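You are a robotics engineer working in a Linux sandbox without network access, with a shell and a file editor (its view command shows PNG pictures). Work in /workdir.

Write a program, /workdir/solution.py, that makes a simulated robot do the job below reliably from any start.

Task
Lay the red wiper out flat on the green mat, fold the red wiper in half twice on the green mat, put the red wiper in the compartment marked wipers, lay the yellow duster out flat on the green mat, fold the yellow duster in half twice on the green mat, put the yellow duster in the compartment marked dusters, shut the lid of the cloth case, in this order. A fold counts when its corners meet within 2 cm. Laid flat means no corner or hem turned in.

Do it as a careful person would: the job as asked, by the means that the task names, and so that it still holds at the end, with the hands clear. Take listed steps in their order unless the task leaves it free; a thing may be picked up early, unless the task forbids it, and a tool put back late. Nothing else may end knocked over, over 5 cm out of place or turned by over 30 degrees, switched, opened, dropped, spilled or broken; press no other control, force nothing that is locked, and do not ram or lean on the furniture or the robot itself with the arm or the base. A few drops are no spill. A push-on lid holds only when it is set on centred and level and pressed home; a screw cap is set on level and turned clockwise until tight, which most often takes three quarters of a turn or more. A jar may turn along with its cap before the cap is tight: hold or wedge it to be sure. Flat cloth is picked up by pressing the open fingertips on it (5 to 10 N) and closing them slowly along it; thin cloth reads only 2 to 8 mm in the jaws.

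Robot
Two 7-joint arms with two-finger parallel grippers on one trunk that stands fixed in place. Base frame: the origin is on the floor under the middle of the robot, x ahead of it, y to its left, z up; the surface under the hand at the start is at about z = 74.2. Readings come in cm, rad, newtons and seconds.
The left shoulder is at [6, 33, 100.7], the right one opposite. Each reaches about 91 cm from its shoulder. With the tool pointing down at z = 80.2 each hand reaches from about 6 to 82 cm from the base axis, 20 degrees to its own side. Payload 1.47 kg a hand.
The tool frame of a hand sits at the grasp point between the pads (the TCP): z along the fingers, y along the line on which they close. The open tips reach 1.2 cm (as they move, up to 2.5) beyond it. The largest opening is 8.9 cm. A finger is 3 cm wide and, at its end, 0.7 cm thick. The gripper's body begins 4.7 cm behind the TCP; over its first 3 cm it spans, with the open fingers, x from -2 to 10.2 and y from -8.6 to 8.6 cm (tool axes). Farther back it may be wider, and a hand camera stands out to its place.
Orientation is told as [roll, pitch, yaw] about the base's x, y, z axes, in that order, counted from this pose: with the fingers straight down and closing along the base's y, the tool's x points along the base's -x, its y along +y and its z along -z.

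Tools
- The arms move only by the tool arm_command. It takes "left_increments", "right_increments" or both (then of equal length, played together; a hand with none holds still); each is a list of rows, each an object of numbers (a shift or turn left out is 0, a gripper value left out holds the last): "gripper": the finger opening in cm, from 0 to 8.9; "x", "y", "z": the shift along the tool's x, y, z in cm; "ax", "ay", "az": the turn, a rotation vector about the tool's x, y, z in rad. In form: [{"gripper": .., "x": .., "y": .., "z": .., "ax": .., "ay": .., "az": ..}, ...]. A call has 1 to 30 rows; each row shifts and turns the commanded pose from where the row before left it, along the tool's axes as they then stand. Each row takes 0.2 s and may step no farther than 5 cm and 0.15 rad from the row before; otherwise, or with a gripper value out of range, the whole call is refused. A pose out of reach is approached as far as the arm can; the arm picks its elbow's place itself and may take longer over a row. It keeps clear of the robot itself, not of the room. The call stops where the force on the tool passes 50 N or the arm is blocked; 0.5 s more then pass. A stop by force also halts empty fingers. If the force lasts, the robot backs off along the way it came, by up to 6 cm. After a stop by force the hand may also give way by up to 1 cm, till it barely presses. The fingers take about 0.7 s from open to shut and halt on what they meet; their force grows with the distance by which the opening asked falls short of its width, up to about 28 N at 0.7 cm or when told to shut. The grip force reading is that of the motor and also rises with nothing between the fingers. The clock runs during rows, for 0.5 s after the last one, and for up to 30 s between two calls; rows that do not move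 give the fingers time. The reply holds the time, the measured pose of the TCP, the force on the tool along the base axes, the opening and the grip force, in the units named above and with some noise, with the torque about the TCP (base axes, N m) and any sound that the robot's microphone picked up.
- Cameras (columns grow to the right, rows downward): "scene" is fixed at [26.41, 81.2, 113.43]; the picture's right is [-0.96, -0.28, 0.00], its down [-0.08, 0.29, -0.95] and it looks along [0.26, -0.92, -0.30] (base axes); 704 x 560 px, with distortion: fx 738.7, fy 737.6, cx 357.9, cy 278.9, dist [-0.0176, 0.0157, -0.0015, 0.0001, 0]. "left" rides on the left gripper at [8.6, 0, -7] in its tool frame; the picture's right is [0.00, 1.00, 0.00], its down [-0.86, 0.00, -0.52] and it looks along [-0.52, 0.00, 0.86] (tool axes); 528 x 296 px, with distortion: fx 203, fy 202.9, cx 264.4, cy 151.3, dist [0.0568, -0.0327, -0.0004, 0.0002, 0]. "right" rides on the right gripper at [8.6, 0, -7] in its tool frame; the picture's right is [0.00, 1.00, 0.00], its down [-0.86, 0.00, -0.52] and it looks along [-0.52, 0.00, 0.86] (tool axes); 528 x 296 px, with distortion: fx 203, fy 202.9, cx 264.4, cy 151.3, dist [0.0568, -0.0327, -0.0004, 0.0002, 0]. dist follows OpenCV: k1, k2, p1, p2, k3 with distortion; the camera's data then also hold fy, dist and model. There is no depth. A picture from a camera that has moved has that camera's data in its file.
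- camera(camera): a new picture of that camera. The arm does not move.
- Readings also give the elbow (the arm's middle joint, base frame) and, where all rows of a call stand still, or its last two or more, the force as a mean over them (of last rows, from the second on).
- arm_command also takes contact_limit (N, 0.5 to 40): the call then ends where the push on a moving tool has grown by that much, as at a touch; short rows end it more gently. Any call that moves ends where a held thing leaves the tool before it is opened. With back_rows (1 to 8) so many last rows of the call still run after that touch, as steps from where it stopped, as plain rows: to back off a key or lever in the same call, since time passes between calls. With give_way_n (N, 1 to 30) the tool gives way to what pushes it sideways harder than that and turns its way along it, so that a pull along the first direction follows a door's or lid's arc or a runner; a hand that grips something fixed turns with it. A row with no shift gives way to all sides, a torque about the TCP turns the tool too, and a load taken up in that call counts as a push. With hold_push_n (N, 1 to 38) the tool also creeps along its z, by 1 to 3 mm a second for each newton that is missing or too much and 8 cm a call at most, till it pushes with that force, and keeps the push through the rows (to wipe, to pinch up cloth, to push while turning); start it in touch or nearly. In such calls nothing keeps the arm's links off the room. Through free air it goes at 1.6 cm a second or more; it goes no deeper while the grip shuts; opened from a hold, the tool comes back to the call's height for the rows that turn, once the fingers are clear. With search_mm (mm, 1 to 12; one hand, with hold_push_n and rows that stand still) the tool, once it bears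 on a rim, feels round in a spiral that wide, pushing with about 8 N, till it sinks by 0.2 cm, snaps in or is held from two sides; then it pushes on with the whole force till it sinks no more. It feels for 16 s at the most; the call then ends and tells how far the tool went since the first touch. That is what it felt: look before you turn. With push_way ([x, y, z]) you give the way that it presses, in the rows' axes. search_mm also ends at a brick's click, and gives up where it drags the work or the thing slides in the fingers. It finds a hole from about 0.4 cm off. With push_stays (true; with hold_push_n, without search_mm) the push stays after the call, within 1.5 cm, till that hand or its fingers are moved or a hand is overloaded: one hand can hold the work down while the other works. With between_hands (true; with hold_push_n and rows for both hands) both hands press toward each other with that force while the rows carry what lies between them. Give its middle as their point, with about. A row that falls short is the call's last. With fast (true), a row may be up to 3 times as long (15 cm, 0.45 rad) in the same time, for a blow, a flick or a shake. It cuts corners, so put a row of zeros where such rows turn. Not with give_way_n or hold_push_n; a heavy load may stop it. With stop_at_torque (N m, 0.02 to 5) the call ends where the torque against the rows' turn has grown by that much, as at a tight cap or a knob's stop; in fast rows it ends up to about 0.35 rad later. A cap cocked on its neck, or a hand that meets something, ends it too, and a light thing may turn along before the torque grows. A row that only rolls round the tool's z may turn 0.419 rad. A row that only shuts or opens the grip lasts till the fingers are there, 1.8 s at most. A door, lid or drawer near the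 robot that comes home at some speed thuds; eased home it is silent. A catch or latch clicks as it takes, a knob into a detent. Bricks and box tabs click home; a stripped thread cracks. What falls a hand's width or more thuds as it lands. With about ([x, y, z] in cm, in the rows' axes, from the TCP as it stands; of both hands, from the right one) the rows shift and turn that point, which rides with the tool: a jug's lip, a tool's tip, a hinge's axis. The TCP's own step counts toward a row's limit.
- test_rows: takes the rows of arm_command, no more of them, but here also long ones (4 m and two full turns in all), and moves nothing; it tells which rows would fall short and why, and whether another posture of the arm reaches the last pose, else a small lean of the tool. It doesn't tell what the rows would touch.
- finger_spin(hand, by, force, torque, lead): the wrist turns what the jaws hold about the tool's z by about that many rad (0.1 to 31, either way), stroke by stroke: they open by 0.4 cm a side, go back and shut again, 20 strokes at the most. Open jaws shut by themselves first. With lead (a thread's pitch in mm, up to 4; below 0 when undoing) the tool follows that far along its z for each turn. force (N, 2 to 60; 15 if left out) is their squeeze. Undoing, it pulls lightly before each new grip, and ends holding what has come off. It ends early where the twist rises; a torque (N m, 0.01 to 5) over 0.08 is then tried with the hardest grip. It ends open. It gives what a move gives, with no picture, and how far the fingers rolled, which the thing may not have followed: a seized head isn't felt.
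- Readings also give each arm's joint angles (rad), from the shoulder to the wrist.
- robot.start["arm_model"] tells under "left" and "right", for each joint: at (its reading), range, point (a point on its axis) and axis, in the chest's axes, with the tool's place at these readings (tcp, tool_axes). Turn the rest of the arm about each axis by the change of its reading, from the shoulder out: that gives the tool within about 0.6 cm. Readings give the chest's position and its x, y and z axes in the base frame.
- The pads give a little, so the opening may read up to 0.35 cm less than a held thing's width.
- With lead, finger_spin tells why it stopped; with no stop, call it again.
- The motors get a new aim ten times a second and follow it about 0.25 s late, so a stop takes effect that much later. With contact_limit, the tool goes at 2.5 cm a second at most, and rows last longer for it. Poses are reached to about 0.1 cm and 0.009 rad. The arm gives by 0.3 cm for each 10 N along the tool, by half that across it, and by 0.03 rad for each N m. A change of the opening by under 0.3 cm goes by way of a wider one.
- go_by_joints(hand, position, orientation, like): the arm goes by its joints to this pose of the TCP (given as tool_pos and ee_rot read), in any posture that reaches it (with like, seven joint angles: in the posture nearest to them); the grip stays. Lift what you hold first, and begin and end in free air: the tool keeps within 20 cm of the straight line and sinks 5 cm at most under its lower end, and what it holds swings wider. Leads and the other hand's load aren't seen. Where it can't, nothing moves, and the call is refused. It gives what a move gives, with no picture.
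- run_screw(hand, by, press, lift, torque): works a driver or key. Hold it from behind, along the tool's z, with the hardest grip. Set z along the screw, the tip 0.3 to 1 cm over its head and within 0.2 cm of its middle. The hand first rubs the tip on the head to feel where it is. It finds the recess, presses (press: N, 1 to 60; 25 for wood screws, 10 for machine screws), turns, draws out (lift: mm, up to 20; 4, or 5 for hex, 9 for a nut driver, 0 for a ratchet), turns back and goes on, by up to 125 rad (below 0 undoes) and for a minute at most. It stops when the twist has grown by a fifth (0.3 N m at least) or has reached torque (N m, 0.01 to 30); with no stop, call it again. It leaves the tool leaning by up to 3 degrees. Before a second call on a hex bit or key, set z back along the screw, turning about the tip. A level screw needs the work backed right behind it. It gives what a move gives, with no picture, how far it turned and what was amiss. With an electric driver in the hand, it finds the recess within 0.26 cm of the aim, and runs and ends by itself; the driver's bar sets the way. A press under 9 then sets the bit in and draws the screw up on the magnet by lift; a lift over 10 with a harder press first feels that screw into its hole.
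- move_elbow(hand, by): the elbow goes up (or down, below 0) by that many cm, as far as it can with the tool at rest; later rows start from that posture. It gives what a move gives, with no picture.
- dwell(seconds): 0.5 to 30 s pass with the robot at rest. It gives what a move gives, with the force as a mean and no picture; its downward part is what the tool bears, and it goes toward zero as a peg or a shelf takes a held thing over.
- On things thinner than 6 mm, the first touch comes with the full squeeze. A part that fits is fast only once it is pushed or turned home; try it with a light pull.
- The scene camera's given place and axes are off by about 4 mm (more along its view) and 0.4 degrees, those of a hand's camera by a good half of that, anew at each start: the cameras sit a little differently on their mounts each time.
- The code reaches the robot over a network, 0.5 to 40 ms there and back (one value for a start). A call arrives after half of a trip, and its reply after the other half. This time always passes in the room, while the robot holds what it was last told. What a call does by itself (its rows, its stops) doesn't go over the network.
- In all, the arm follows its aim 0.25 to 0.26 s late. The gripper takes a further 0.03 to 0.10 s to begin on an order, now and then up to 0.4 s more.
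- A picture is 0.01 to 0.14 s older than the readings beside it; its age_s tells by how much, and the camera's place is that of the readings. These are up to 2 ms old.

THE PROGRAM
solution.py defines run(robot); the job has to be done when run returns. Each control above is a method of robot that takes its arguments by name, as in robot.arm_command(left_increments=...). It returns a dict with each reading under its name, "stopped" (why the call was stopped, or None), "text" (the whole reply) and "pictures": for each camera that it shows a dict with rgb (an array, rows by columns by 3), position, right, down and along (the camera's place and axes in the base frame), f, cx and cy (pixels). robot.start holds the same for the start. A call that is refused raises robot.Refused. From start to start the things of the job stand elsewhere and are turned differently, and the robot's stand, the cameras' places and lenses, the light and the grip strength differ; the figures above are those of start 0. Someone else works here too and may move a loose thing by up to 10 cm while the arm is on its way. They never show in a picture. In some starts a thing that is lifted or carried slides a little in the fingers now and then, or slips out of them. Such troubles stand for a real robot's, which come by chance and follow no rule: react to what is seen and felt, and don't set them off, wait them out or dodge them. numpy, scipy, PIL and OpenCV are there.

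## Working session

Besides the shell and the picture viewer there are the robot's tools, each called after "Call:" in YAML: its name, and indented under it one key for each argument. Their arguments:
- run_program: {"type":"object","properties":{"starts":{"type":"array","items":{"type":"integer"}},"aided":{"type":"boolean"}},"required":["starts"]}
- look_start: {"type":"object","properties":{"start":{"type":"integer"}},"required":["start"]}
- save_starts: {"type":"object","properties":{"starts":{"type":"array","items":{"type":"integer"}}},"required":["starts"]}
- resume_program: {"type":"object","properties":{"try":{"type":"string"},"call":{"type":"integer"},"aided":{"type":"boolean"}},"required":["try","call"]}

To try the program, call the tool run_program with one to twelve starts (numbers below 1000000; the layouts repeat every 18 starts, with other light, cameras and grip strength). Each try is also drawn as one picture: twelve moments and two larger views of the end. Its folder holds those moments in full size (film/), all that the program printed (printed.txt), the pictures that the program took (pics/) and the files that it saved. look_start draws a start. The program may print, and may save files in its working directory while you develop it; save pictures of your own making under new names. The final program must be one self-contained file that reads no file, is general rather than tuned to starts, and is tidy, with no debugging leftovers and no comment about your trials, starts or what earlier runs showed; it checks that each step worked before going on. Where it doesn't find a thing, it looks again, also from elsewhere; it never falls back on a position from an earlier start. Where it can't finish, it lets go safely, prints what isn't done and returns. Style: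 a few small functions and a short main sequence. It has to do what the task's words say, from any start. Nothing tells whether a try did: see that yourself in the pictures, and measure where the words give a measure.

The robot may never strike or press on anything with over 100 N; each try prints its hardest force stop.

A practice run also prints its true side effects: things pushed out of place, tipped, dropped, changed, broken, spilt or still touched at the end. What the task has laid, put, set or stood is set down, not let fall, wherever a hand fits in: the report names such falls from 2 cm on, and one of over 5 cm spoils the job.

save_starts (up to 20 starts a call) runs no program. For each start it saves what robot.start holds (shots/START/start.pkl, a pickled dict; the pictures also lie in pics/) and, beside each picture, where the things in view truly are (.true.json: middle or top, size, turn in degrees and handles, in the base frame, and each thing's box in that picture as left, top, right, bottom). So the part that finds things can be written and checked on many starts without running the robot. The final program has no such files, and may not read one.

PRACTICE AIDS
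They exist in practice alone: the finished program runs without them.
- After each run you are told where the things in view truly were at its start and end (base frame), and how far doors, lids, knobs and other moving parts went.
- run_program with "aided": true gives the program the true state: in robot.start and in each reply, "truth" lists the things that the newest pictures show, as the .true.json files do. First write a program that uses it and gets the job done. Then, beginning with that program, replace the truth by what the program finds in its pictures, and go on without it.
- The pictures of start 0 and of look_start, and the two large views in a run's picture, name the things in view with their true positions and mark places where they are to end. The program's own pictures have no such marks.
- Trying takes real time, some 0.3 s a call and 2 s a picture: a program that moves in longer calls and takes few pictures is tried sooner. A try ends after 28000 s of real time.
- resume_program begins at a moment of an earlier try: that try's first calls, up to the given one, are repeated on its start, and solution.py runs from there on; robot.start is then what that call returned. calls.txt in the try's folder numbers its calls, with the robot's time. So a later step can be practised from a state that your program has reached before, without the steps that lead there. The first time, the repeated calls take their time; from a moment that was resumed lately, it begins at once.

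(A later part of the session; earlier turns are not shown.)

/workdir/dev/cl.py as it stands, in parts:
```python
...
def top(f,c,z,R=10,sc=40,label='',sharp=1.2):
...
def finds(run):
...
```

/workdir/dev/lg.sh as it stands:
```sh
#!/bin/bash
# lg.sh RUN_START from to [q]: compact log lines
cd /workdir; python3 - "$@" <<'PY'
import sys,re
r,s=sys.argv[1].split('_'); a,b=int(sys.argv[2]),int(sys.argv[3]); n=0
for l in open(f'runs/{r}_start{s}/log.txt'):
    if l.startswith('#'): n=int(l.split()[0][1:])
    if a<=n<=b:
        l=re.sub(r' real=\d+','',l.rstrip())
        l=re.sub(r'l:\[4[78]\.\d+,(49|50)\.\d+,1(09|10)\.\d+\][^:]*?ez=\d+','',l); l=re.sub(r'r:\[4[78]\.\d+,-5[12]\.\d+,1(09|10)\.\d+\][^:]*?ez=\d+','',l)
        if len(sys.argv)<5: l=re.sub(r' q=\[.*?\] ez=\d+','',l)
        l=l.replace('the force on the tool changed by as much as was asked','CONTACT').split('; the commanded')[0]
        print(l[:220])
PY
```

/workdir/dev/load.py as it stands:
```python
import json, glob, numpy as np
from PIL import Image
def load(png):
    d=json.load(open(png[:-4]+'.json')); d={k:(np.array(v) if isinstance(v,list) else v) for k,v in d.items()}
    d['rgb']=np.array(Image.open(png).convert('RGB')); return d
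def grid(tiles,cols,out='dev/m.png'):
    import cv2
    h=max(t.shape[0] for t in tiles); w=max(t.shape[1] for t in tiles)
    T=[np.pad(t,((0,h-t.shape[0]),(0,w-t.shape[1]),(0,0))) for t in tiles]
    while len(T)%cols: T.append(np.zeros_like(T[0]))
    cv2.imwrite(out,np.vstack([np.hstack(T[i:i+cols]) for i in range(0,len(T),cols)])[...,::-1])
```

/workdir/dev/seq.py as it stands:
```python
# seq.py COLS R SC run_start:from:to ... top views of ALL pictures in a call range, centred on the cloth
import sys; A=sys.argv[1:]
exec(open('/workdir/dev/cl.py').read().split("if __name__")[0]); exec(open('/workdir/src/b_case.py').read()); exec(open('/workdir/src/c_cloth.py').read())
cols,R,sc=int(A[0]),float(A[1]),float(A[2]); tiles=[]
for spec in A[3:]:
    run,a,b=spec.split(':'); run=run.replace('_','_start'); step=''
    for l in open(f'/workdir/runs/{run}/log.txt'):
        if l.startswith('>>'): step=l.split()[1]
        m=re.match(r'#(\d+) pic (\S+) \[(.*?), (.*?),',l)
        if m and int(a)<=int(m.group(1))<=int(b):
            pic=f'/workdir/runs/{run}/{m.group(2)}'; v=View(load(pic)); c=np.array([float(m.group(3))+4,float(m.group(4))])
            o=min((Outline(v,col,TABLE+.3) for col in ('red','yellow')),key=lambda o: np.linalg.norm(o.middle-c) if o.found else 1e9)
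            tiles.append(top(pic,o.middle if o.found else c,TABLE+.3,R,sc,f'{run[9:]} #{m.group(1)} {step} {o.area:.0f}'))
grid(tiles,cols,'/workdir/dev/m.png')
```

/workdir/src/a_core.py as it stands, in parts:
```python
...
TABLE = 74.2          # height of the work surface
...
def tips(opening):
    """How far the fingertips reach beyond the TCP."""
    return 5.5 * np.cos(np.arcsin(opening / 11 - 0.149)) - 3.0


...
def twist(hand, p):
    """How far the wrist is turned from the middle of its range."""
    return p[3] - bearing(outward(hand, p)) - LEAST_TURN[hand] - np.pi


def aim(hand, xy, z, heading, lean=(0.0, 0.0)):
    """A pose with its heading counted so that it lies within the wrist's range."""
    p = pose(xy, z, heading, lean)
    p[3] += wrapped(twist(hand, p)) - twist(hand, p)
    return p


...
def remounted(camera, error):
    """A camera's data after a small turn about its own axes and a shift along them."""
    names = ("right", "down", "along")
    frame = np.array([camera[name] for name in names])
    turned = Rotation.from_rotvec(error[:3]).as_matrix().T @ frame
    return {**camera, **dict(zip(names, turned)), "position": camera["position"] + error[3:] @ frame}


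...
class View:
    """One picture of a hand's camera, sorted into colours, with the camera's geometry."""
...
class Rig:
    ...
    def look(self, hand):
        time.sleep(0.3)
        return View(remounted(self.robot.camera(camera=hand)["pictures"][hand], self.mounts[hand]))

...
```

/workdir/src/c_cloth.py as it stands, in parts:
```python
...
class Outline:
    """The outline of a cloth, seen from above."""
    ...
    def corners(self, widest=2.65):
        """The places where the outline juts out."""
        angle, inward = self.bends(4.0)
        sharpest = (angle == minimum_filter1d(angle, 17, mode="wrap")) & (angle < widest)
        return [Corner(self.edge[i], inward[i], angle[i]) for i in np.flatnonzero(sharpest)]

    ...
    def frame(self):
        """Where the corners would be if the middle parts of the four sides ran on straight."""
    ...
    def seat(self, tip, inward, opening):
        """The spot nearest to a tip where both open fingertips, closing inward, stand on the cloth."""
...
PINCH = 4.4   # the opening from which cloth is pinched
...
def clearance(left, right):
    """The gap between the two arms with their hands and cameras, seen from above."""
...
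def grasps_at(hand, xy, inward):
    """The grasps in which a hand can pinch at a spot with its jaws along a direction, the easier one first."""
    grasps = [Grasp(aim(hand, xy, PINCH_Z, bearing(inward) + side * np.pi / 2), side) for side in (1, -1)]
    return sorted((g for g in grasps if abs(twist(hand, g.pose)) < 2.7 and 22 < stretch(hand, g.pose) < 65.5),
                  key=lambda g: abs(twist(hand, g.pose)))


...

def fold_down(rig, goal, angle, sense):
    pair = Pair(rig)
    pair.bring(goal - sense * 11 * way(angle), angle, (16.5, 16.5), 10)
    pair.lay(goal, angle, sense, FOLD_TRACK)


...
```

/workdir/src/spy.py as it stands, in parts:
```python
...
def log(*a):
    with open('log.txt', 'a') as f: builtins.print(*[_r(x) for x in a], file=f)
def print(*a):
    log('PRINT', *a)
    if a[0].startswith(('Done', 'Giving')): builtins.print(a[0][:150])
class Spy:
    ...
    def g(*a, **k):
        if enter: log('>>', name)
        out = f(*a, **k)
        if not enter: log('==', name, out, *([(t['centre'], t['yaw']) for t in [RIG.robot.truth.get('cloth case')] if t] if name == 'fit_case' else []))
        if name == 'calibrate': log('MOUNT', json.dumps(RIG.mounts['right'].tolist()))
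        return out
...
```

View /workdir/dev/m.png

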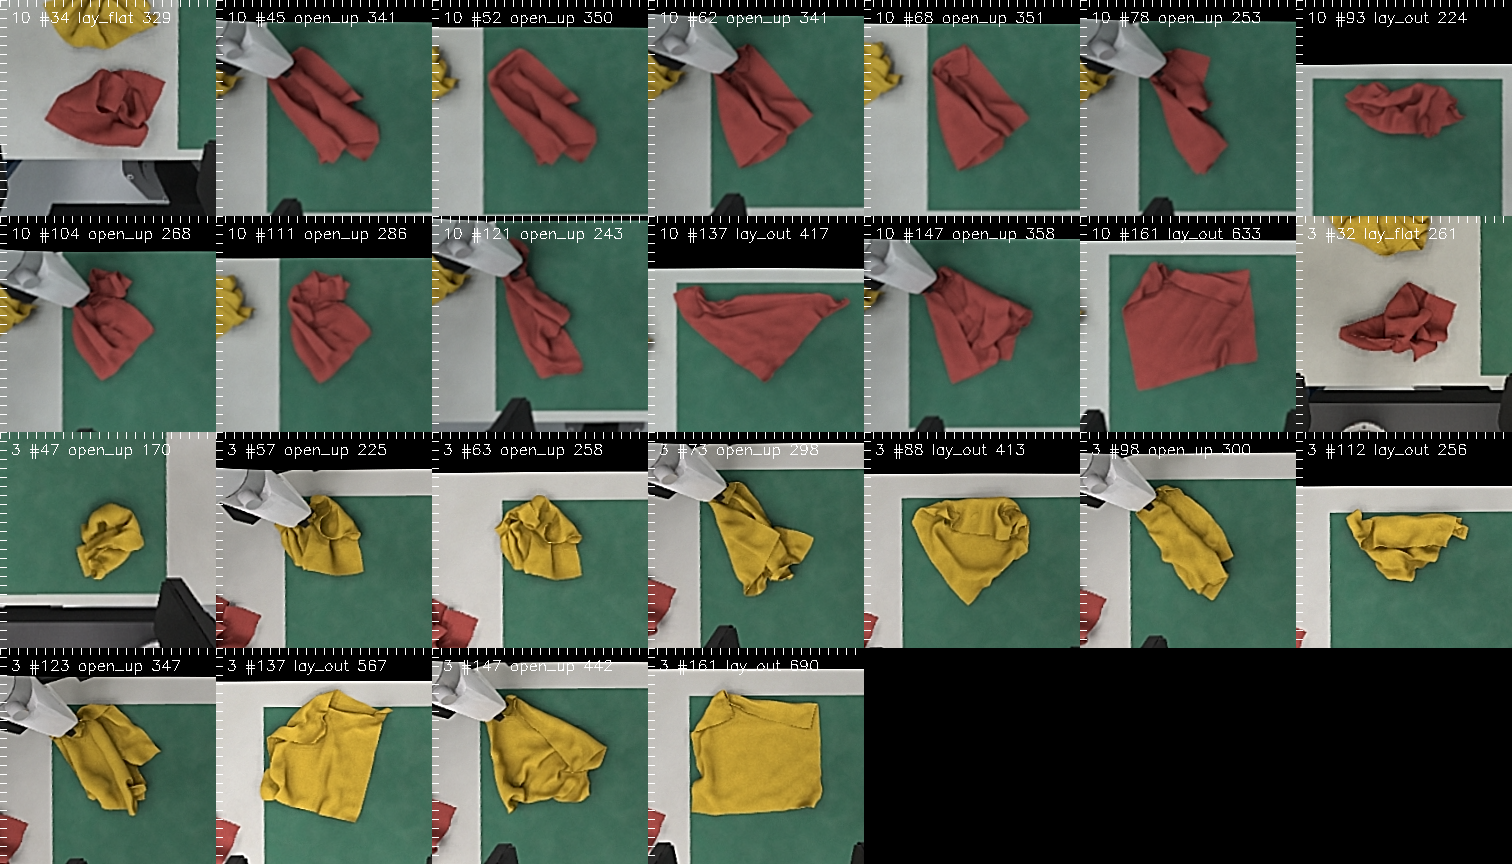

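```bash
cd /workdir; cat > /tmp/d.py <<'E'
exec(open('/workdir/dev/cl.py').read().split("if __name__")[0]); exec(open('/workdir/src/b_case.py').read()); exec(open('/workdir/src/c_cloth.py').read())
def pic(run,n):
    for l in open(f'/workdir/runs/{run}/log.txt'):
        m=re.match(r'#(\d+) pic (\S+)',l)
        if m and int(m.group(1))==n: return View(load(f'/workdir/runs/{run}/'+m.group(2)))
np.set_printoptions(precision=1,suppress=True)
for run,n,col,mat in (('024_start10',45,'red',(53.7,-4)),('024_start10',62,'red',(53.7,-4)),('024_start10',104,'red',(53.7,-4)),('024_start3',57,'yellow',(43.8,-14))):
    kite=Outline(pic(run,n),col,TABLE+.3); end=np.minimum(np.array(mat) + [17, 15], [65, 14]); L=aim('left',end,78,0.7+np.pi/2)
    print(run,n,end,L)
    for c in kite.corners(2.8):
        inward=kite.inward(c.point,end); G=grasps_at('right',kite.seat(c.point,inward,PINCH),inward)
        print('  ',c.point,round(c.angle,1),'apart',round(np.linalg.norm(c.point-end),1),inward,[(round(twist('right',g.pose),1),round(clearance(L,g.pose),1)) for g in G])
E
python3 /tmp/d.py; dev/lg.sh 024_10 43 47;  dev/lg.sh 024_3 32 42 q; dev/lg.sh 024_1 156 161 q; dev/lg.sh 024_17 148 153 q;  dev/lg.sh 024_9 193 197 q
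```

```text
024_start10 45 [65. 11.] [65.  11.  78.   2.3  0.   0. ]
   [69.2 10.4] 1.6 apart 4.3 [-0.1 -1. ] []
   [62.7 17.1] 1.3 apart 6.5 [-0.9 -0.4] [(np.float64(0.9), np.float64(-10.8)), (np.float64(-2.2), np.float64(-10.8))]
   [43.7  5.1] 1.7 apart 22.1 [ 0.3 -1. ] [(np.float64(-0.8), np.float64(-1.1)), (np.float64(2.4), np.float64(0.2))]
   [44.4 -4.2] 1.8 apart 25.6 [-0.6  0.8] [(np.float64(-0.3), np.float64(-0.6))]
   [51.4 -7.2] 2.2 apart 22.7 [-0.8  0.6] [(np.float64(0.1), np.float64(0.6))]
   [58.5 -3.5] 1.8 apart 15.9 [-0.9  0.4] [(np.float64(0.3), np.float64(-6.3))]
024_start10 62 [65. 11.] [65.  11.  78.   2.3  0.   0. ]
   [68.8  9.6] 1.5 apart 4.0 [-0.4 -0.9] [(np.float64(-1.3), np.float64(-9.3)), (np.float64(1.9), np.float64(-9.3))]
   [62.3 16.8] 1.5 apart 6.4 [-0.9 -0.4] [(np.float64(1.0), np.float64(-10.7)), (np.float64(-2.2), np.float64(-10.7))]
   [41.7 10.9] 1.8 apart 23.3 [ 0. -1.] [(np.float64(-1.1), np.float64(-4.9)), (np.float64(2.0), np.float64(-4.9))]
   [45.4  2.6] 2.7 apart 21.4 [-0.4  0.9] [(np.float64(-0.6), np.float64(-2.9)), (np.float64(2.5), np.float64(-0.3))]
   [53.2 -5. ] 1.6 apart 19.9 [-0.8  0.6] [(np.float64(0.0), np.float64(-3.4))]
024_start10 104 [65. 11.] [65.  11.  78.   2.3  0.   0. ]
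   [70.6 10.9] 1.5 apart 5.6 [-0. -1.] []
   [62.5 15.1] 2.0 apart 4.8 [-0.9 -0.5] [(np.float64(1.1), np.float64(-11.1)), (np.float64(-2.0), np.float64(-11.1))]
   [54.9 14.8] 2.7 apart 10.8 [-0.4 -0.9] [(np.float64(-1.4), np.float64(-9.8)), (np.float64(1.7), np.float64(-9.8))]
   [46.4  8.6] 1.7 apart 18.8 [ 0.1 -1. ] [(np.float64(-0.9), np.float64(-5.6)), (np.float64(2.2), np.float64(-5.6))]
   [57.2 -2.9] 1.7 apart 15.9 [-0.9  0.5] [(np.float64(0.2), np.float64(-6.8))]
   [68.1  2.1] 1.7 apart 9.4 [-0.9 -0.3] [(np.float64(1.1), np.float64(-8.8)), (np.float64(-2.1), np.float64(-5.3))]
024_start3 57 [60.8  1. ] [60.8  1.  78.   2.3  0.   0. ]
   [65.1  0.8] 1.5 apart 4.3 [-0.1 -1. ] [(np.float64(-0.9), np.float64(-8.8)), (np.float64(2.3), np.float64(-8.8))]
   [58.8  9.2] 1.1 apart 8.5 [-1.  -0.2] [(np.float64(0.8), np.float64(-10.8)), (np.float64(-2.3), np.float64(-10.8))]
   [49.4  4.4] 2.5 apart 11.9 [-0.3 -1. ] [(np.float64(-1.3), np.float64(-8.2)), (np.float64(1.9), np.float64(-8.2))]
   [ 48.2 -10.2] 1.7 apart 16.9 [-0.7  0.7] [(np.float64(-0.1), np.float64(-6.2))]
   [56.8 -9.7] 2.6 apart 11.4 [-0.9  0.3] [(np.float64(0.4), np.float64(-8.2))]
#43 t=96.5  r:[48.01,-11.61,110.55] f=[0.9,1.1,-0.2] w=4.78
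#44 t=97.6  r:[48.01,-11.62,110.55] f=[0.1,0.0,-0.6] w=8.88
#45 pic pics/059_right.png [48.01, -11.62, 110.55, 3.14, 0.35, -0.0] 8.88
PRINT laying out the red cloth: the cloth offers no second hold; going on
#46 t=98.7  l:[65.17,11.36,78.09] f=[-0.6,0.0,-0.4] w=0.3
#47 t=99.8  l:[65.18,11.36,78.09] f=[0.0,0.6,-0.6] w=2.46 r:[48.01,-11.62,110.55] f=[-0.6,-0.1,0.3] w=8.88
#32 pic pics/042_left.png [37.93, 24.25, 116.7, 3.14, 0.35, -0.0] 8.89
== find_cloth area=268 whole=True mid=[56.95, 28.99] size=[10.75, 11.18, 19.32, 19.12] blunt=4 flaw=18.21
>> open_up
#33 t=72.0  l:[58.75,37.22,82.98] f=[0.6,-0.3,-0.1] w=4.82 q=[0.6,0.5,-0.8,2.0,0.4,0.9,-0.8] ez=125 
#34 t=73.1  l:[58.77,37.23,78.54] f=[-0.1,0.4,0.2] w=4.82 q=[0.6,0.6,-0.7,2.0,0.5,0.8,-0.9] ez=123
#35 t=74.2  l:[58.68,37.12,76.97] f=[-0.1,-0.7,0.1] w=4.82 q=[0.5,0.6,-0.7,2.0,0.6,0.7,-0.9] ez=122
#36 t=77.7  l:[58.03,35.17,76.67] f=[0.9,1.6,9.0] w=0.36 q=[0.6,0.6,-0.7,2.0,0.6,0.7,-0.8] ez=123
#37 t=78.4  l:[58.02,35.15,76.67] f=[0.6,2.2,9.7] w=0.36 q=[0.6,0.6,-0.7,2.0,0.6,0.7,-0.8] ez=123
#38 t=79.5  l:[57.71,34.92,78.63] f=[0.5,-0.1,-0.6] w=0.36 q=[0.6,0.5,-0.7,2.0,0.5,0.7,-0.8] ez=124
#39 t=84.4  l:[33.48,-19.26,115.28] f=[-0.1,0.4,-0.3] w=0.36 q=[1.3,0.3,-0.3,1.2,0.1,1.4,0.2] ez=128  left hand out of reach, approached as far as the arm can: row 22 (row 22: the arm would meet the other arm; short by 0
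PRINT laying out the yellow cloth: the left arm fell short; going on
#40 t=99.7  l:[33.47,-19.22,78.48] f=[0.5,0.1,0.9] w=0.36 q=[1.3,0.5,-0.2,1.9,0.3,0.5,0.1] ez=123
#41 t=100.6  l:[33.47,-19.22,78.49] f=[0.5,0.2,1.3] w=2.53 q=[1.3,0.5,-0.2,1.9,0.3,0.5,0.1] ez=123 
#42 t=103.4 go_by_joints 
#156 t=349.6  l:[63.9,10.85,78.63] f=[0.9,0.2,-0.2] w=0.24 q=[2.7,-1.2,-1.9,1.5,-1.1,1.3,-0.5] ez=110 r:[67.49,-14.68,78.49] f=[0.7,-0.7,-0.4] w=0.25 q=[0.4,0.8,-0.1,1.4,0.1,0.9,1.7] ez=117
>> lay_out
#157 t=353.9  l:[39.12,8.85,110.54] f=[0.6,-0.2,0.0] w=0.24 q=[2.2,-0.8,-1.0,1.8,-0.6,1.7,-0.4] ez=124 r:[38.98,-17.16,110.43] f=[0.2,0.8,-0.6] w=0.25 q=[0.5,-0.4,-0.0,2.0,-0.0,1.5,2.0] ez=130
#158 t=354.9  l:[38.97,9.24,110.54] f=[0.0,-1.7,-0.5] w=0.24 q=[2.2,-0.8,-1.0,1.8,-0.6,1.7,-0.4] ez=124 r:[38.98,-17.49,110.56] f=[-0.7,1.4,-0.1] w=0.25 q=[0.5,-0.4,-0.0,2.0,-0.0,1.5,2.0] ez=130 stopped in row 3 (left ha
#159 t=358.2  l:[69.98,9.39,77.78] f=[-1.1,-0.4,5.5] w=0.24 q=[3.0,-1.3,-2.0,1.1,-1.1,1.4,-0.8] ez=107 r:[69.97,-17.17,77.76] f=[2.7,0.1,4.6] w=0.25 q=[0.3,0.9,-0.1,1.3,0.1,1.0,1.8] ez=116
#160 t=362.4  l:[72.42,9.21,76.52] f=[-0.5,-1.0,5.6] w=5.99 q=[3.1,-1.4,-1.9,0.8,-1.3,1.5,-0.9] ez=103 r:[72.54,-17.24,76.47] f=[-3.6,0.7,4.4] w=6.02 q=[0.3,1.0,-0.1,1.1,0.1,1.1,1.8] ez=112  left hand out of reach, appro
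#161 t=363.9  l:[72.68,9.22,78.38] f=[0.3,0.7,-0.2] w=5.97 q=[3.1,-1.5,-1.6,0.8,-1.5,1.6,-0.9] ez=102 r:[72.48,-17.34,80.18] f=[-0.3,0.3,0.0] w=5.94 q=[0.3,0.9,-0.1,1.1,0.1,1.1,1.8] ez=113  left hand out of reach, approa
PRINT laying out the yellow cloth: the left arm fell short; going on
#148 t=334.8  l:[43.55,4.15,76.98] f=[-4.4,0.6,7.0] w=0.6 q=[2.5,-1.0,-1.8,2.2,-1.3,1.0,3.0] ez=115 r:[42.53,-8.28,76.93] f=[-1.8,-0.9,5.1] w=0.39 q=[-2.0,-0.3,2.7,2.5,0.3,0.3,2.0] ez=128
#149 t=335.6  l:[43.55,4.15,76.98] f=[-4.4,1.0,8.0] w=0.6 q=[2.5,-1.0,-1.8,2.2,-1.3,1.0,3.0] ez=115 r:[42.56,-8.28,76.91] f=[-3.0,-1.4,6.5] w=0.39 q=[-2.0,-0.3,2.7,2.5,0.3,0.3,2.0] ez=128
#150 t=336.7  l:[43.74,4.28,79.16] f=[-0.4,-0.6,0.8] w=0.26 q=[2.5,-1.0,-1.8,2.2,-1.3,1.0,2.9] ez=116 r:[42.61,-8.23,79.22] f=[-0.3,-0.1,0.2] w=0.39 q=[-1.9,-0.2,2.6,2.5,0.2,0.4,2.1] ez=129
#151 t=339.4  l:[51.6,3.52,96.72] f=[0.3,-0.2,0.0] w=0.26 q=[2.5,-0.9,-1.5,1.8,-0.9,1.3,2.6] ez=119 r:[50.53,-9.17,96.81] f=[0.2,0.8,-1.3] w=0.39 q=[-1.9,-0.0,2.4,2.0,0.0,0.9,2.1] ez=130
#152 t=342.0  l:[50.19,-11.38,96.81] f=[0.1,-3.9,0.3] w=0.26 q=[3.1,-1.1,-1.6,1.4,-1.2,1.5,2.9] ez=114 r:[49.84,-24.71,96.49] f=[0.9,4.4,-1.2] w=0.39 q=[-2.1,0.2,2.3,2.2,-0.2,0.9,1.9] ez=130  left hand out of reach, appr
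PRINT the yellow cloth: the left arm fell short; laying it out anew
#153 t=349.3  l:[49.96,-11.65,82.25] f=[-0.4,-2.0,1.7] w=0.26 q=[3.0,-1.2,-1.8,1.6,-1.3,1.3,3.0] ez=110 r:[49.93,-24.94,80.73] f=[0.4,1.4,-0.6] w=0.39 q=[-2.1,-0.2,2.3,2.4,0.4,0.5,1.4] ez=129 stopped in row 4 (left hand)
#193 t=428.1  l:[62.77,1.76,82.3] f=[-0.2,-0.6,0.5] w=1.98 q=[3.1,-1.0,-2.2,1.3,-0.8,1.2,2.5] ez=114 r:[62.53,-22.06,82.02] f=[-0.6,0.5,0.2] w=1.98 q=[0.5,0.5,-0.3,1.8,0.2,0.9,1.6] ez=123
#194 t=429.1  l:[62.47,1.94,78.46] f=[-0.6,-1.2,0.1] w=1.98 q=[3.1,-1.0,-2.2,1.4,-0.8,1.1,2.5] ez=113 r:[62.47,-22.05,78.48] f=[-0.6,-1.1,0.8] w=1.98 q=[0.4,0.6,-0.3,1.8,0.2,0.8,1.6] ez=122
#195 t=430.2  l:[62.46,1.84,77.01] f=[-0.1,0.0,0.0] w=1.98 q=[3.1,-1.1,-2.2,1.3,-0.9,1.1,2.5] ez=112 r:[62.45,-22.09,76.97] f=[-0.4,-0.5,0.4] w=1.98 q=[0.4,0.6,-0.3,1.8,0.2,0.8,1.6] ez=122
#196 t=433.7  l:[67.11,1.6,76.87] f=[-6.7,-1.1,8.2] w=2.08 q=[3.1,-1.4,-1.8,1.0,-1.3,1.4,2.5] ez=104 r:[67.5,-22.06,76.86] f=[-5.9,0.2,8.4] w=2.09 q=[0.4,0.8,-0.3,1.5,0.3,0.9,1.6] ez=117  left hand out of reach, approach
#197 t=434.6  l:[67.49,2.13,78.32] f=[0.7,-0.6,0.7] w=1.96 q=[3.1,-1.5,-1.6,1.0,-1.5,1.6,2.5] ez=102 r:[67.6,-22.04,80.33] f=[0.8,-0.1,0.5] w=1.95 q=[0.4,0.7,-0.3,1.5,0.2,0.9,1.6] ez=119  left hand out of reach, approach
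PRINT laying out the yellow cloth: the left arm fell short; going on
```

```bash
cd /workdir; dev/lg.sh 024_9 10 15 q; dev/lg.sh 024_9 305 312 q;  dev/lg.sh 024_9 324 328; dev/lg.sh 024_9 335 339; dev/lg.sh 024_9 346 350; grep -h -A6 "carry_case" runs/024_start*/log.txt | grep -o "f=[^ ]*,-1[0-9].[0-9]\] w=0.[0-9]*" | sed 's/.* w=//' | tr '\n' ' '
```

```text
#10 t=26.2   r:[72.28,-23.16,84.56] f=[-0.2,-0.5,-0.2] w=2.78 q=[0.3,0.8,-0.3,1.2,0.2,1.1,-0.2] ez=116
#11 pic pics/015_right.png [72.28, -23.16, 84.56, 3.39, 0.0, 0.0] 2.78
#12 t=29.4  r:[72.53,-22.85,78.62] f=[-0.5,-0.9,0.0] w=2.78 q=[0.3,0.9,-0.2,1.2,0.2,1.0,-0.2] ez=114
#13 t=30.6  r:[72.6,-23.15,78.64] f=[0.9,-4.1,-0.5] w=0.29 q=[0.3,0.9,-0.3,1.2,0.2,1.0,-0.2] ez=114
#14 t=32.3  r:[72.52,-22.75,80.01] f=[-0.2,0.3,-10.7] w=0.29 q=[0.3,0.9,-0.2,1.2,0.2,1.1,-0.2] ez=115
#15 t=34.8  r:[62.05,-43.07,80.31] f=[-1.0,-3.1,0.3] w=0.0 q=[0.1,0.6,-0.4,1.8,0.2,0.8,-0.5] ez=123 stopped in row 10 (right hand): the held thing left the tool
PRINT move_case: a move was stopped (stopped in row 10 (right hand): the held thing left the tool
#305 t=679.4   r:[46.94,-32.86,92.36] f=[0.3,-0.4,-0.5] w=2.77 q=[-1.3,1.5,2.0,2.2,-1.2,1.8,-2.2] ez=105
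#306 t=680.3   r:[47.06,-32.89,84.62] f=[0.0,-0.5,0.1] w=2.77 q=[-1.4,1.6,1.8,2.3,-1.4,1.8,-2.2] ez=102
#307 pic pics/355_right.png [47.06, -32.89, 84.62, 6.29, -0.0, -0.0] 2.77
#308 t=683.6  r:[46.99,-33.02,78.62] f=[-0.5,-0.3,0.3] w=2.77 q=[-1.4,1.6,1.7,2.3,-1.5,1.7,-2.2] ez=100
#309 t=684.7  r:[47.0,-33.1,78.61] f=[2.9,-0.7,-0.1] w=0.27 q=[-1.4,1.6,1.7,2.3,-1.6,1.7,-2.2] ez=99
#310 t=685.8  r:[46.93,-33.06,79.86] f=[-0.2,-0.7,-10.7] w=0.27 q=[-1.4,1.6,1.7,2.3,-1.5,1.7,-2.2] ez=100
#311 t=692.0  r:[61.47,-47.15,81.1] f=[23.0,-0.8,-17.3] w=4.56 q=[-1.2,1.6,1.7,1.7,-1.6,1.7,0.0] ez=100 stopped in row 29 (right hand): the arm was blocked
PRINT move_case: a move was stopped (stopped in row 29 (right hand): the arm was blocked
#312 t=693.8   r:[61.58,-47.17,81.05] f=[-0.4,-0.7,0.3] w=4.56 q=[-1.2,1.6,1.7,1.7,-1.6,1.7,-0.0] ez=101  right hand out of reach, approached as far as the arm can: row 1 (row 1: the arm can't take that pose from this po
#324 pic pics/373_right.png [60.94, -48.13, 84.67, 4.6, -0.0, 0.0] 2.75
#325 t=721.8  r:[61.11,-48.12,78.6] f=[0.0,-0.3,0.9] w=2.75
#326 t=722.7  r:[61.15,-48.13,78.61] f=[0.3,0.3,-0.2] w=0.31
#327 t=723.6  r:[60.92,-48.1,79.44] f=[-2.0,0.6,-11.3] w=0.3
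#328 t=726.2  r:[58.84,-49.49,80.9] f=[0.4,1.0,-0.2] w=0.01 stopped in row 11 (right hand): the held thing left the tool
PRINT move_case: a move was stopped (stopped in row 11 (right hand): the held thing left the tool
#335 pic pics/384_right.png [58.71, -49.34, 84.73, 4.12, 0.0, -0.01] 2.72
#336 t=741.0  r:[58.64,-49.19,78.47] f=[-0.8,0.2,-0.1] w=2.72
#337 t=742.2  r:[58.66,-49.22,78.46] f=[0.9,-0.5,-0.2] w=0.28
#338 t=743.3  r:[58.67,-49.24,79.73] f=[-0.7,0.0,-10.9] w=0.28
#339 t=746.5  r:[64.73,-35.57,79.92] f=[-0.2,1.7,-0.3] w=0.01 stopped in row 14 (right hand): the held thing left the tool
PRINT move_case: a move was stopped (stopped in row 14 (right hand): the held thing left the tool
#346 pic pics/396_right.png [59.05, -47.95, 84.53, 3.39, -0.0, 0.0] 2.75
#347 t=762.0  r:[59.11,-48.15,78.62] f=[-0.8,0.2,0.2] w=2.75
#348 t=763.1  r:[59.03,-48.13,78.61] f=[-0.3,1.8,0.4] w=0.27
#349 t=764.0  r:[59.0,-48.08,79.55] f=[-0.8,0.1,-12.1] w=0.27
#350 t=765.9  r:[66.22,-33.59,80.18] f=[-0.2,1.5,-0.5] w=0.01 stopped in row 8 (right hand): the held thing left the tool
CRASH Traceback (most recent call last):
  File "solution.py", line 1166, in run
    try: (experiment if 'experiment' in globals() else _run)(robot)
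         ~~~~~~~~~~~~~~~~~~~~~~~~~~~~~~~~~~~~~~~~~~~~~~~~~~~^^^^^^^
  File "solution.py", line 1188, in experiment
    persist(rig, move_case, mat, case, home - [*(1.5 * outward("right", home)), 0])
    ~~~~~~~^^^^^^^^^^^^^^^^^^^^^^^^^^^^^^^^^^^^^^^^^^^^^^^^^^^^^^^^^^^^^^^^^^^^^^^^
  File "solution.py", line 325, in persist
    return step(rig, *arguments)
  File "solution.py", line 504, in move_case
    carry_case(rig, case, goal, np.array([max(mat[0], 50), mat[1] - 35]))
    ~~~~~~~~~~^^^^^^^^^^^^^^^^^^^^^^^^^^^^^^^^^^^^^^^^^^^^^^^^^^^^^^^^^^^
  File "solution.py", line 1151, in g
    out = f(*a, **k)
  File "solution.py", line 492, in carry_case
    rig.move({"right": [shifted(p, z=1.3) for p in stops]}, 15)
    ~~~~~~~~^^^^^^^^^^^^^^^^^^^^^^^^^^^^^^^^^^^^^^^^^^^^^^^^^^^
  File "solution.py", line 266, in move
    if not self.command({h: [row_between(a, b, grip) for a, b in zip(t, t[1:])] for h, t in tracks.items()}, **options):
           ~~~~~~~~~~~~^^^^^^^^^^^^^^^^^^^^^^^^^^^^^^^^^^^^^^^^^^^^^^^^^^^^^^^^^^^^^^^^^^^^^^^^^^^^^^^^^^^^^^^^^^^^^^^^
  File "solution.py", line 253, in command
    raise Trouble(f"a move was stopped ({self.state['stopped']})")
<run_path>.Trouble: a move was stopped (stopped in row 8 (right hand): the held thing left the tool

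0.28 0.28 0.31 0.28 0.28 0.27 0.27 0.29 0.29 0.26 0.27 0.27 0.29 0.3 0.3 0.27 0.27 0.26 0.27 0.27 0.28 0.28 0.29 0.28 0.28 0.26 0.28 0.28 0.31 0.31 0.3 0.3 0.3 0.29 0.29 0.27 0.26 0.3 0.3 0.29 0.27 0.28 0.28 0.27 0.27 0.29 0.3 0.3 0.29 0.29 0.27 0.3 0.28 0.27 
```

```bash
cd /workdir; python3 - <<'E'
import glob,re
for d in sorted(glob.glob('runs/02[34]_start*'),key=lambda d:(int(d.split('start')[1]),d)):
    L=open(d+'/log.txt').read().split('\n'); out=[]
    for i,l in enumerate(L):
        if l.startswith('>> carry_case'):
            seq=[]
            for x in L[i+1:i+14]:
                m=re.search(r'r:\[.*?,.*?,(.*?)\] f=\[.*?,.*?,(.*?)\] w=(\S+)',x)
                if not x.startswith('#'): break
                if m and float(m.group(3))<0.5: seq.append(f'{float(m.group(1)):.1f}/{float(m.group(2)):.0f}')
            out.append(' '.join(seq[2:]))
    print(d[5:].replace('start',''),' | '.join(out))
E
grep -n "grip_force" -r runs/024_start9/*.txt | head -3; sed -n 12,17p runs/024_start9/calls.txt | cut -c1-200
python3 - <<'E'
import re
for s in (1,9,17,12):
    out=[];last={}
    for l in open(f'/workdir/runs/024_start{s}/log.txt'):
        if l.startswith('>>') and l.split()[1] in('lay_out','fold_first','fold_second','stow','carry_case','open_up'): out.append(f"{l.split()[1][:6]}:{last.get('l')}/{last.get('r')}")
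        if 'go_by' in l and out and out[-1]!='*': out.append('*')
        for h,q in re.findall(r'([lr]):\[[^:]*?q=\[(.*?),',l): last[h]=q
    print(s,' '.join(out))
E
```

```text
023_0 80.2/-11 80.0/-10 78.5/-10 | 79.8/-12 79.9/-12 79.6/-8
023_1 79.6/-11 78.5/-11 | 79.8/-11 78.9/-11
024_1 79.9/-11 78.5/-11 | 80.2/-11 78.9/-11 | 80.1/-11 78.7/-11
023_2 79.9/-10 78.7/-3 | 79.7/-10 78.7/-4
023_3 80.0/-11 78.4/-10 | 80.1/-10 78.8/0
024_3 79.7/-11 78.4/-11 | 80.1/-11 79.0/-9
023_4 80.0/-11 78.5/-8 | 79.7/-11 78.7/-4
024_4 80.2/-11 78.5/-7 | 80.2/-11 78.9/-11 | 79.8/-11 78.4/-10 | 80.2/-11 78.8/-3
023_5 80.4/-1 |  | 79.8/-10 78.5/-9 | 79.8/-11 78.9/-3
024_5 80.1/-11 78.4/-11 | 80.0/-10 78.9/-2 | 80.1/6 79.8/-0
023_6 79.9/-11 79.7/-11 78.4/-10 | 80.2/-12 80.3/-10 78.5/-4
024_6 80.0/-11 80.2/-10 78.3/-11 | 80.0/-9 80.0/-11 79.3/-7
023_7 79.9/-10 78.6/-7 | 79.9/-10 78.7/-4
023_8 79.7/-11 78.7/-3 | 79.8/-10 79.0/-9
024_8 79.9/-11 78.7/-5 | 79.8/-10 78.8/0 | 80.0/-12 80.0/-10 78.5/-9
023_9 80.5/-1 |  | 80.2/-12 78.5/-11 | 79.6/-10 80.0/-9
024_9 80.3/0 | 79.9/-11 78.5/-9 | 80.2/-11 78.9/-8 |  | 80.9/-0 | 79.9/-0 | 80.2/-0
023_10 80.2/-11 78.8/-3 | 79.9/-11 78.9/-3
024_10 80.2/-11 78.4/-11 | 80.0/-9 79.2/-8
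023_11 80.0/-11 80.0/-11 78.7/-7 | 79.8/-11 79.9/-11 78.6/-8
024_12 79.9/-11 78.5/-8 | 79.8/-11 78.9/-2
024_13 80.0/-11 78.5/-10 | 80.2/-11 78.8/-10 | 79.5/-12 78.5/-12
024_16 80.0/-11 78.5/-12 | 80.4/-11 78.8/-11 | 80.4/9 80.4/8 80.0/-7
024_17 79.9/-10 78.5/-7 | 80.0/-12 78.8/-0 | 79.8/-12 78.5/-11 | 79.8/-12 79.0/-1
12 29.4 s arm_command
13 30.6 s arm_command
14 32.3 s arm_command
15 34.8 s arm_command
16 36.4 s arm_command
17 39.4 s arm_command
1 carry_:0.0/0.6 open_u:0.1/0.7 lay_ou:0.3/0.8 lay_ou:0.3/0.8 lay_ou:0.6/0.3 lay_ou:1.6/0.3 lay_ou:2.7/0.4 * lay_ou:0.7/0.0 lay_ou:0.6/0.2 fold_f:0.8/-0.2 fold_s:1.1/-0.3 stow:1.6/-0.1 carry_:1.6/-0.2 carry_:1.6/-0.6 *
9 carry_:0.4/0.4 carry_:0.4/0.2 open_u:0.6/-0.3 lay_ou:0.6/-0.1 lay_ou:0.6/-0.0 lay_ou:0.5/0.3 fold_f:0.1/0.7 fold_s:0.1/0.6 open_u:0.8/0.8 lay_ou:0.7/0.9 lay_ou:0.7/1.0 * lay_ou:0.6/0.2 fold_f:0.4/0.4 fold_s:0.6/0.5 stow:1.4/0.6 carry_:1.4/0.3 carry_:1.4/-2.0 * carry_:0.1/0.1 carry_:0.1/0.2 carry_:0.1/0.4
17 carry_:0.4/0.8 open_u:0.6/0.1 lay_ou:0.5/0.4 lay_ou:0.4/0.5 fold_f:1.2/0.0 fold_s:1.5/0.0 stow:1.8/0.2 carry_:1.8/-0.1 * carry_:0.4/0.3 open_u:0.4/0.0 open_u:0.1/-0.4 open_u:0.0/-0.3 lay_ou:0.4/0.2 lay_ou:0.5/2.8 * carry_:0.5/-0.3
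12 carry_:0.7/0.0 open_u:0.7/-0.7 lay_ou:0.6/-0.2 lay_ou:0.5/0.1 lay_ou:2.7/-1.7 lay_ou:1.2/-1.2 * lay_ou:0.4/0.1 lay_ou:0.3/0.4 lay_ou:0.4/0.1 lay_ou:0.5/0.5 lay_ou:0.7/-0.1 lay_ou:1.2/0.0 carry_:0.4/-0.3 *
```

```bash
cd /workdir; ls runs/024_start9/pics/*.png | sed -n '12,26p' | xargs -n1 basename | tr '\n' ' '; dev/lg.sh 024_16 155 164 q; ls runs/024_start16/pics/*.png | xargs -n1 basename | awk '$0>"180" && $0<"200"' | tr '\n' ' '
```

```text
047_right.png 049_right.png 052_right.png 054_right.png 058_left.png 073_right.png 091_right.png 108_right.png 125_right.png 134_right.png 150_right.png 152_right.png 157_right.png 180_right.png 184_right.png #155 t=349.0   r:[43.29,-33.42,84.77] f=[0.1,0.2,1.5] w=2.84 q=[1.8,0.5,-1.8,2.5,0.6,0.8,-0.5] ez=127
#156 pic pics/191_right.png [43.29, -33.42, 84.77, 3.14, 0.0, -0.0] 2.84
#157 t=352.3  r:[43.61,-33.27,78.53] f=[-0.3,-0.4,0.4] w=2.84 q=[1.4,0.4,-1.4,2.6,0.6,0.6,-0.5] ez=128
#158 t=353.4  r:[43.62,-33.3,78.56] f=[1.3,-2.5,0.1] w=0.26 q=[1.4,0.4,-1.4,2.6,0.6,0.6,-0.5] ez=128
#159 t=355.1  r:[43.66,-33.28,79.84] f=[-0.6,0.1,-10.6] w=0.26 q=[1.5,0.3,-1.5,2.6,0.6,0.6,-0.4] ez=128
#160 t=361.6  r:[59.64,-26.86,80.38] f=[-1.7,-11.7,8.7] w=0.26 q=[0.6,0.5,-0.6,1.9,0.4,0.8,-2.0] ez=124
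#161 t=362.3  r:[59.72,-23.6,80.36] f=[-1.0,-6.0,7.6] w=0.26 q=[0.7,0.5,-0.6,1.9,0.4,0.8,-2.0] ez=124
#162 t=363.6  r:[59.61,-23.49,80.03] f=[-1.2,2.5,-6.9] w=0.26 q=[0.7,0.5,-0.5,1.9,0.4,0.8,-2.0] ez=124 stopped in row 1 (right hand): CONTACT
#163 t=366.1  r:[59.52,-23.55,80.0] f=[0.0,-0.8,0.5] w=2.0 q=[0.7,0.5,-0.5,1.9,0.4,0.8,-2.0] ez=124
#164 t=367.0  r:[59.45,-23.53,87.3] f=[0.6,0.2,-0.8] w=2.0 q=[0.7,0.4,-0.6,1.9,0.3,0.9,-1.9] ez=126
187_right.png 189_right.png 191_right.png 
```

```bash
cd /workdir
python3 dev/cl.py 5 10 15 024_1:-3,-1 024_4:-9,-7 024_5:-3,-1 024_8:-3,-1 024_9:7,-3,-1 024_13:-3,-1 024_16:-3,-1
```

```text
(no output)
```

View /workdir/dev/m.png

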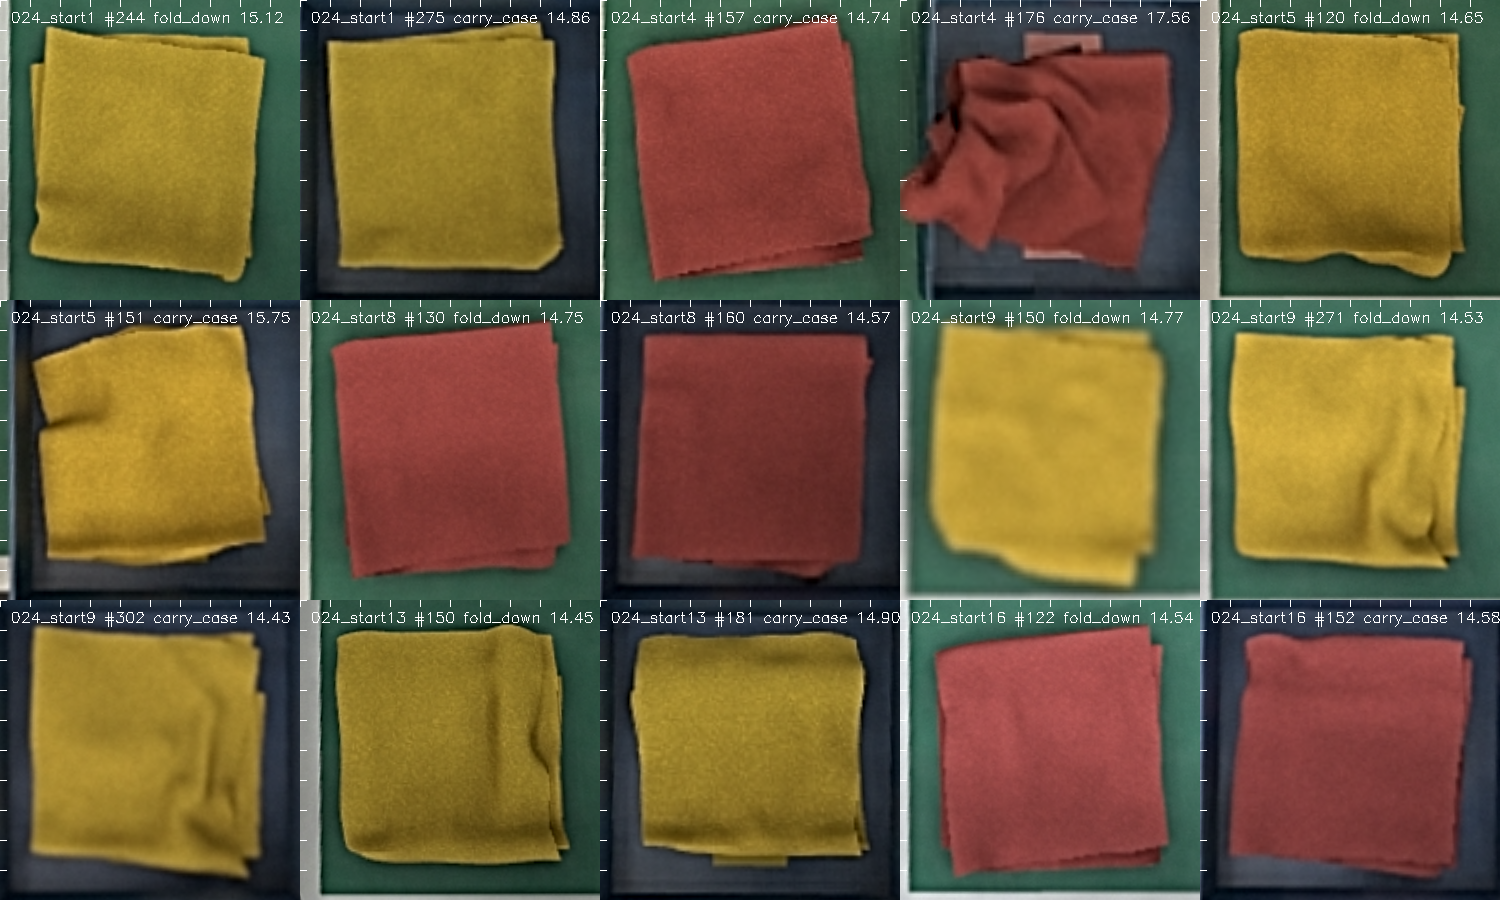

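```bash
cd /workdir; cat > dev/tips.py <<'E'
# tips.py run_start ... : zoom on the four-tip corner and the hem-side fold corner of every packet picture (ticks = 1 cm)
import sys; A=sys.argv[1:]
exec(open('/workdir/dev/cl.py').read().split("if __name__")[0]); exec(open('/workdir/src/b_case.py').read()); exec(open('/workdir/src/c_cloth.py').read())
tiles=[]
for spec in A:
    run=spec.replace('_','_start'); prev=''
    for step,n,pic,c,flaw in finds(run):
        v=View(load(pic)); dist=v.camera['position'][2]-TABLE
        if dist>36: continue
        z=TABLE+(0.6 if dist<30 else 1.0)
        col,o=min(((col,Outline(v,col,z)) for col in ('red','yellow')),key=lambda o: np.linalg.norm(o[1].middle-c) if o[1].found else 1e9)
        if o.area>300 or (dist>30 and c[1]>-18 and prev=='fold_down'): prev=step; continue
        prev=step
        s=1 if col=='red' else -1; fr=o.frame(); p=fr[np.argmax(fr@[-s,-1])]
        t=top(pic,p+[1.2*s,1.2],z,3.5,35,f'{spec} #{n} '+('mat' if dist<30 else 'case'),1.5)
        for k in range(7): cv2.line(t,(k*35,240),(k*35,245),(255,255,255));cv2.line(t,(240,k*35),(245,k*35),(255,255,255))
        tiles.append(t)
grid(tiles,6,'/workdir/dev/m.png')
E
python3 dev/tips.py 024_1 024_4 024_5 024_8 024_9 024_13 024_16 024_17
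```

```text
(no output)
```

View /workdir/dev/m.png

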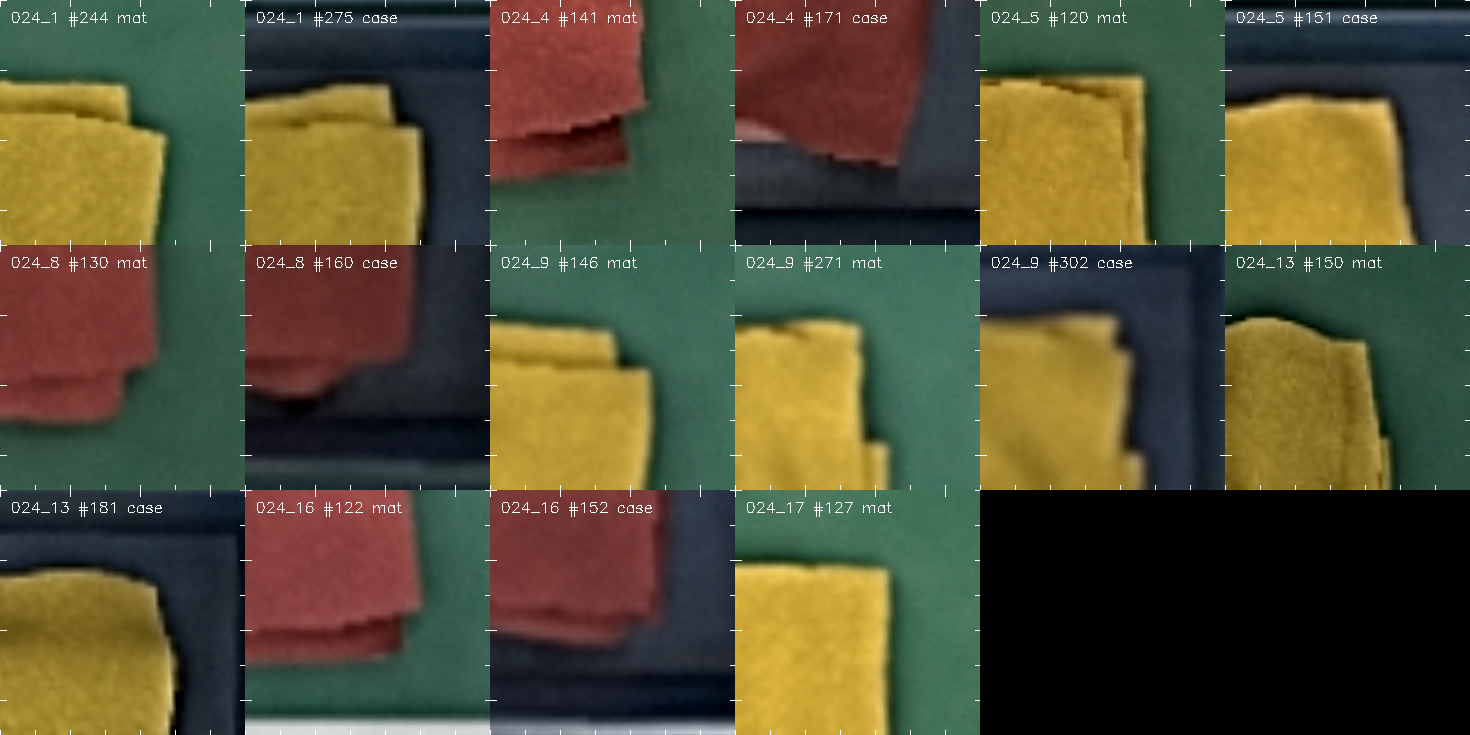

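```bash
cd /workdir
ls runs/021*/pics/*.png | xargs -n1 basename | tr '\n' ' '; cat dev/e18.py | head -70; cut -c1-150 runs/021*/log.txt | grep -v "^#.*t=" | head -30
```

```text
140_right.png 152_right.png 158_right.png 162_right.png 165_right.png 167_right.png 170_right.png 173_right.png 176_right.png 178_right.png 179_left.png 182_scene.png 189_right.png def rub(rig, hand, p, shift, force=5):
    rig.move({hand: [p]}, 10); n = int(np.linalg.norm(shift)/0.4) + 1
    rig.command({hand: [{}]*3 + [row_between(p, p + [*(shift/n), 0, 0, 0, 0], None)]*n + [{}]}, hold_push_n=force)
def run(robot):
    L = Lab(robot, 'yellow', [58.8, -14]); rig = L.rig
    p = pose([45., 14.], TABLE + 6, turnable('left', [45., 14.], np.pi))
    rig.travel({'left': p + [0, 0, 4, 0, 0, 0]}, grip=0.3); rig.move({'left': [p]}, 10)
    rig.command({'left': [{}]*12}, hold_push_n=10)
    for k in range(3): rig.command({'left': [row_between(p, p + [0, 0.4, 0, 0, 0, 0], None)]*5}, hold_push_n=10)
    rise(rig, ['left'], 8)
    goal = np.array([54., -10])
    o = L.see('right', goal + [2, 0], 38)
    fold, raw = ordered(o, way(1.05))
    O, E = fold.mean(0), raw.mean(0); u = unit(O - E); U = np.array([*u, 0, 0, 0, 0]); Z = np.array([0, 0, 1., 0, 0, 0])
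    a, b = O - 0.6*u, E - 0.7*u
    c = (a + b)/2; span = np.linalg.norm(a - b); log('span', span)
    P = Pair(c, bearing(u) - np.pi/2, span, 0.0); ps = P.at(c, P.angle, 0.4)
    p = ps['right'] + 2.8*U
    rig.travel({'right': p + 3*Z}, TABLE + 12, grip=4.4); rub(rig, 'right', p, 2.4*u)
    rise(rig, ['right'], 1.5, speed=6)
    rig.travel({h: p + Z for h, p in ps.items()}, TABLE + 5, grip=4.4); L.snap('right')
    rig.move({h: [p] for h, p in ps.items()}, speed=15)
    stroke(rig, {h: Grasp(p, 0) for h, p in ps.items()}, 4.4, 0, 8.0); L.snap('right')
    rig.move({'right': [ps['right'] + 0.2*Z]}, 5); rig.grip(['right'], 4.0); L.snap('right')
    log('MARK')
    rig.move({'right': [ps['right'] + 0.8*Z, ps['right'] + 0.8*Z + 2.2*U]}, 5); L.snap('right')
    rub(rig, 'right', ps['right'] + 2.2*U + 0.1*Z, -2.3*u); L.snap('right')
    here = rig.where('right')
    rig.move({'right': [here + 0.8*Z, ps['right'] + 0.6*Z + 1.9*U, ps['right'] + 0.15*Z + 1.9*U]}, 5); L.snap('right')
    rig.command({'right': [{'gripper': float(w), 'z': float(tips(w + 0.5) - tips(w))} for w in np.arange(3.5, -0.1, -0.5)]})
    rig.grip(HANDS, 0); L.snap('right')
    P = Pair(c + 0.95*u, P.angle, span - 1.9, 0.0)
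    rise(rig, ps, 2.5, speed=5, grip=0)
    L.snap('right'); L.snap('left')
    if not holding(rig, HANDS): return
    goal = np.array([49., -4])
    hang_and_lay(L, P, goal, -P.angle, 0.9, sense=-1)
    o = L.see('right', goal, 24)
#11 pic ['pics/152_right.png']
outline 436.68 True [54.27, -9.99] [14.84, 29.93] frame [[37.76, -8.85], [63.36, -23.79], [70.53, -11.2], [45.32, 3.7]] deficit [0.67, 0.6, 0.15, 0.15
span 14.67
#17 pic ['pics/158_right.png']
#20 pic ['pics/162_right.png']
#23 pic ['pics/165_right.png']
MARK
#25 pic ['pics/167_right.png']
#28 pic ['pics/170_right.png']
#30 pic ['pics/173_right.png']
#33 pic ['pics/176_right.png']
#35 pic ['pics/178_right.png']
#36 pic ['pics/179_left.png']
#38 pic ['pics/182_scene.png']
#45 pic ['pics/189_right.png']
outline 229.88 True [48.76, -3.81] [15.17, 15.88] frame [[40.23, -10.65], [56.13, -11.55], [56.52, 3.8], [41.66, 3.8]] deficit [0.53, 0.98, 0.61, 1.58
```

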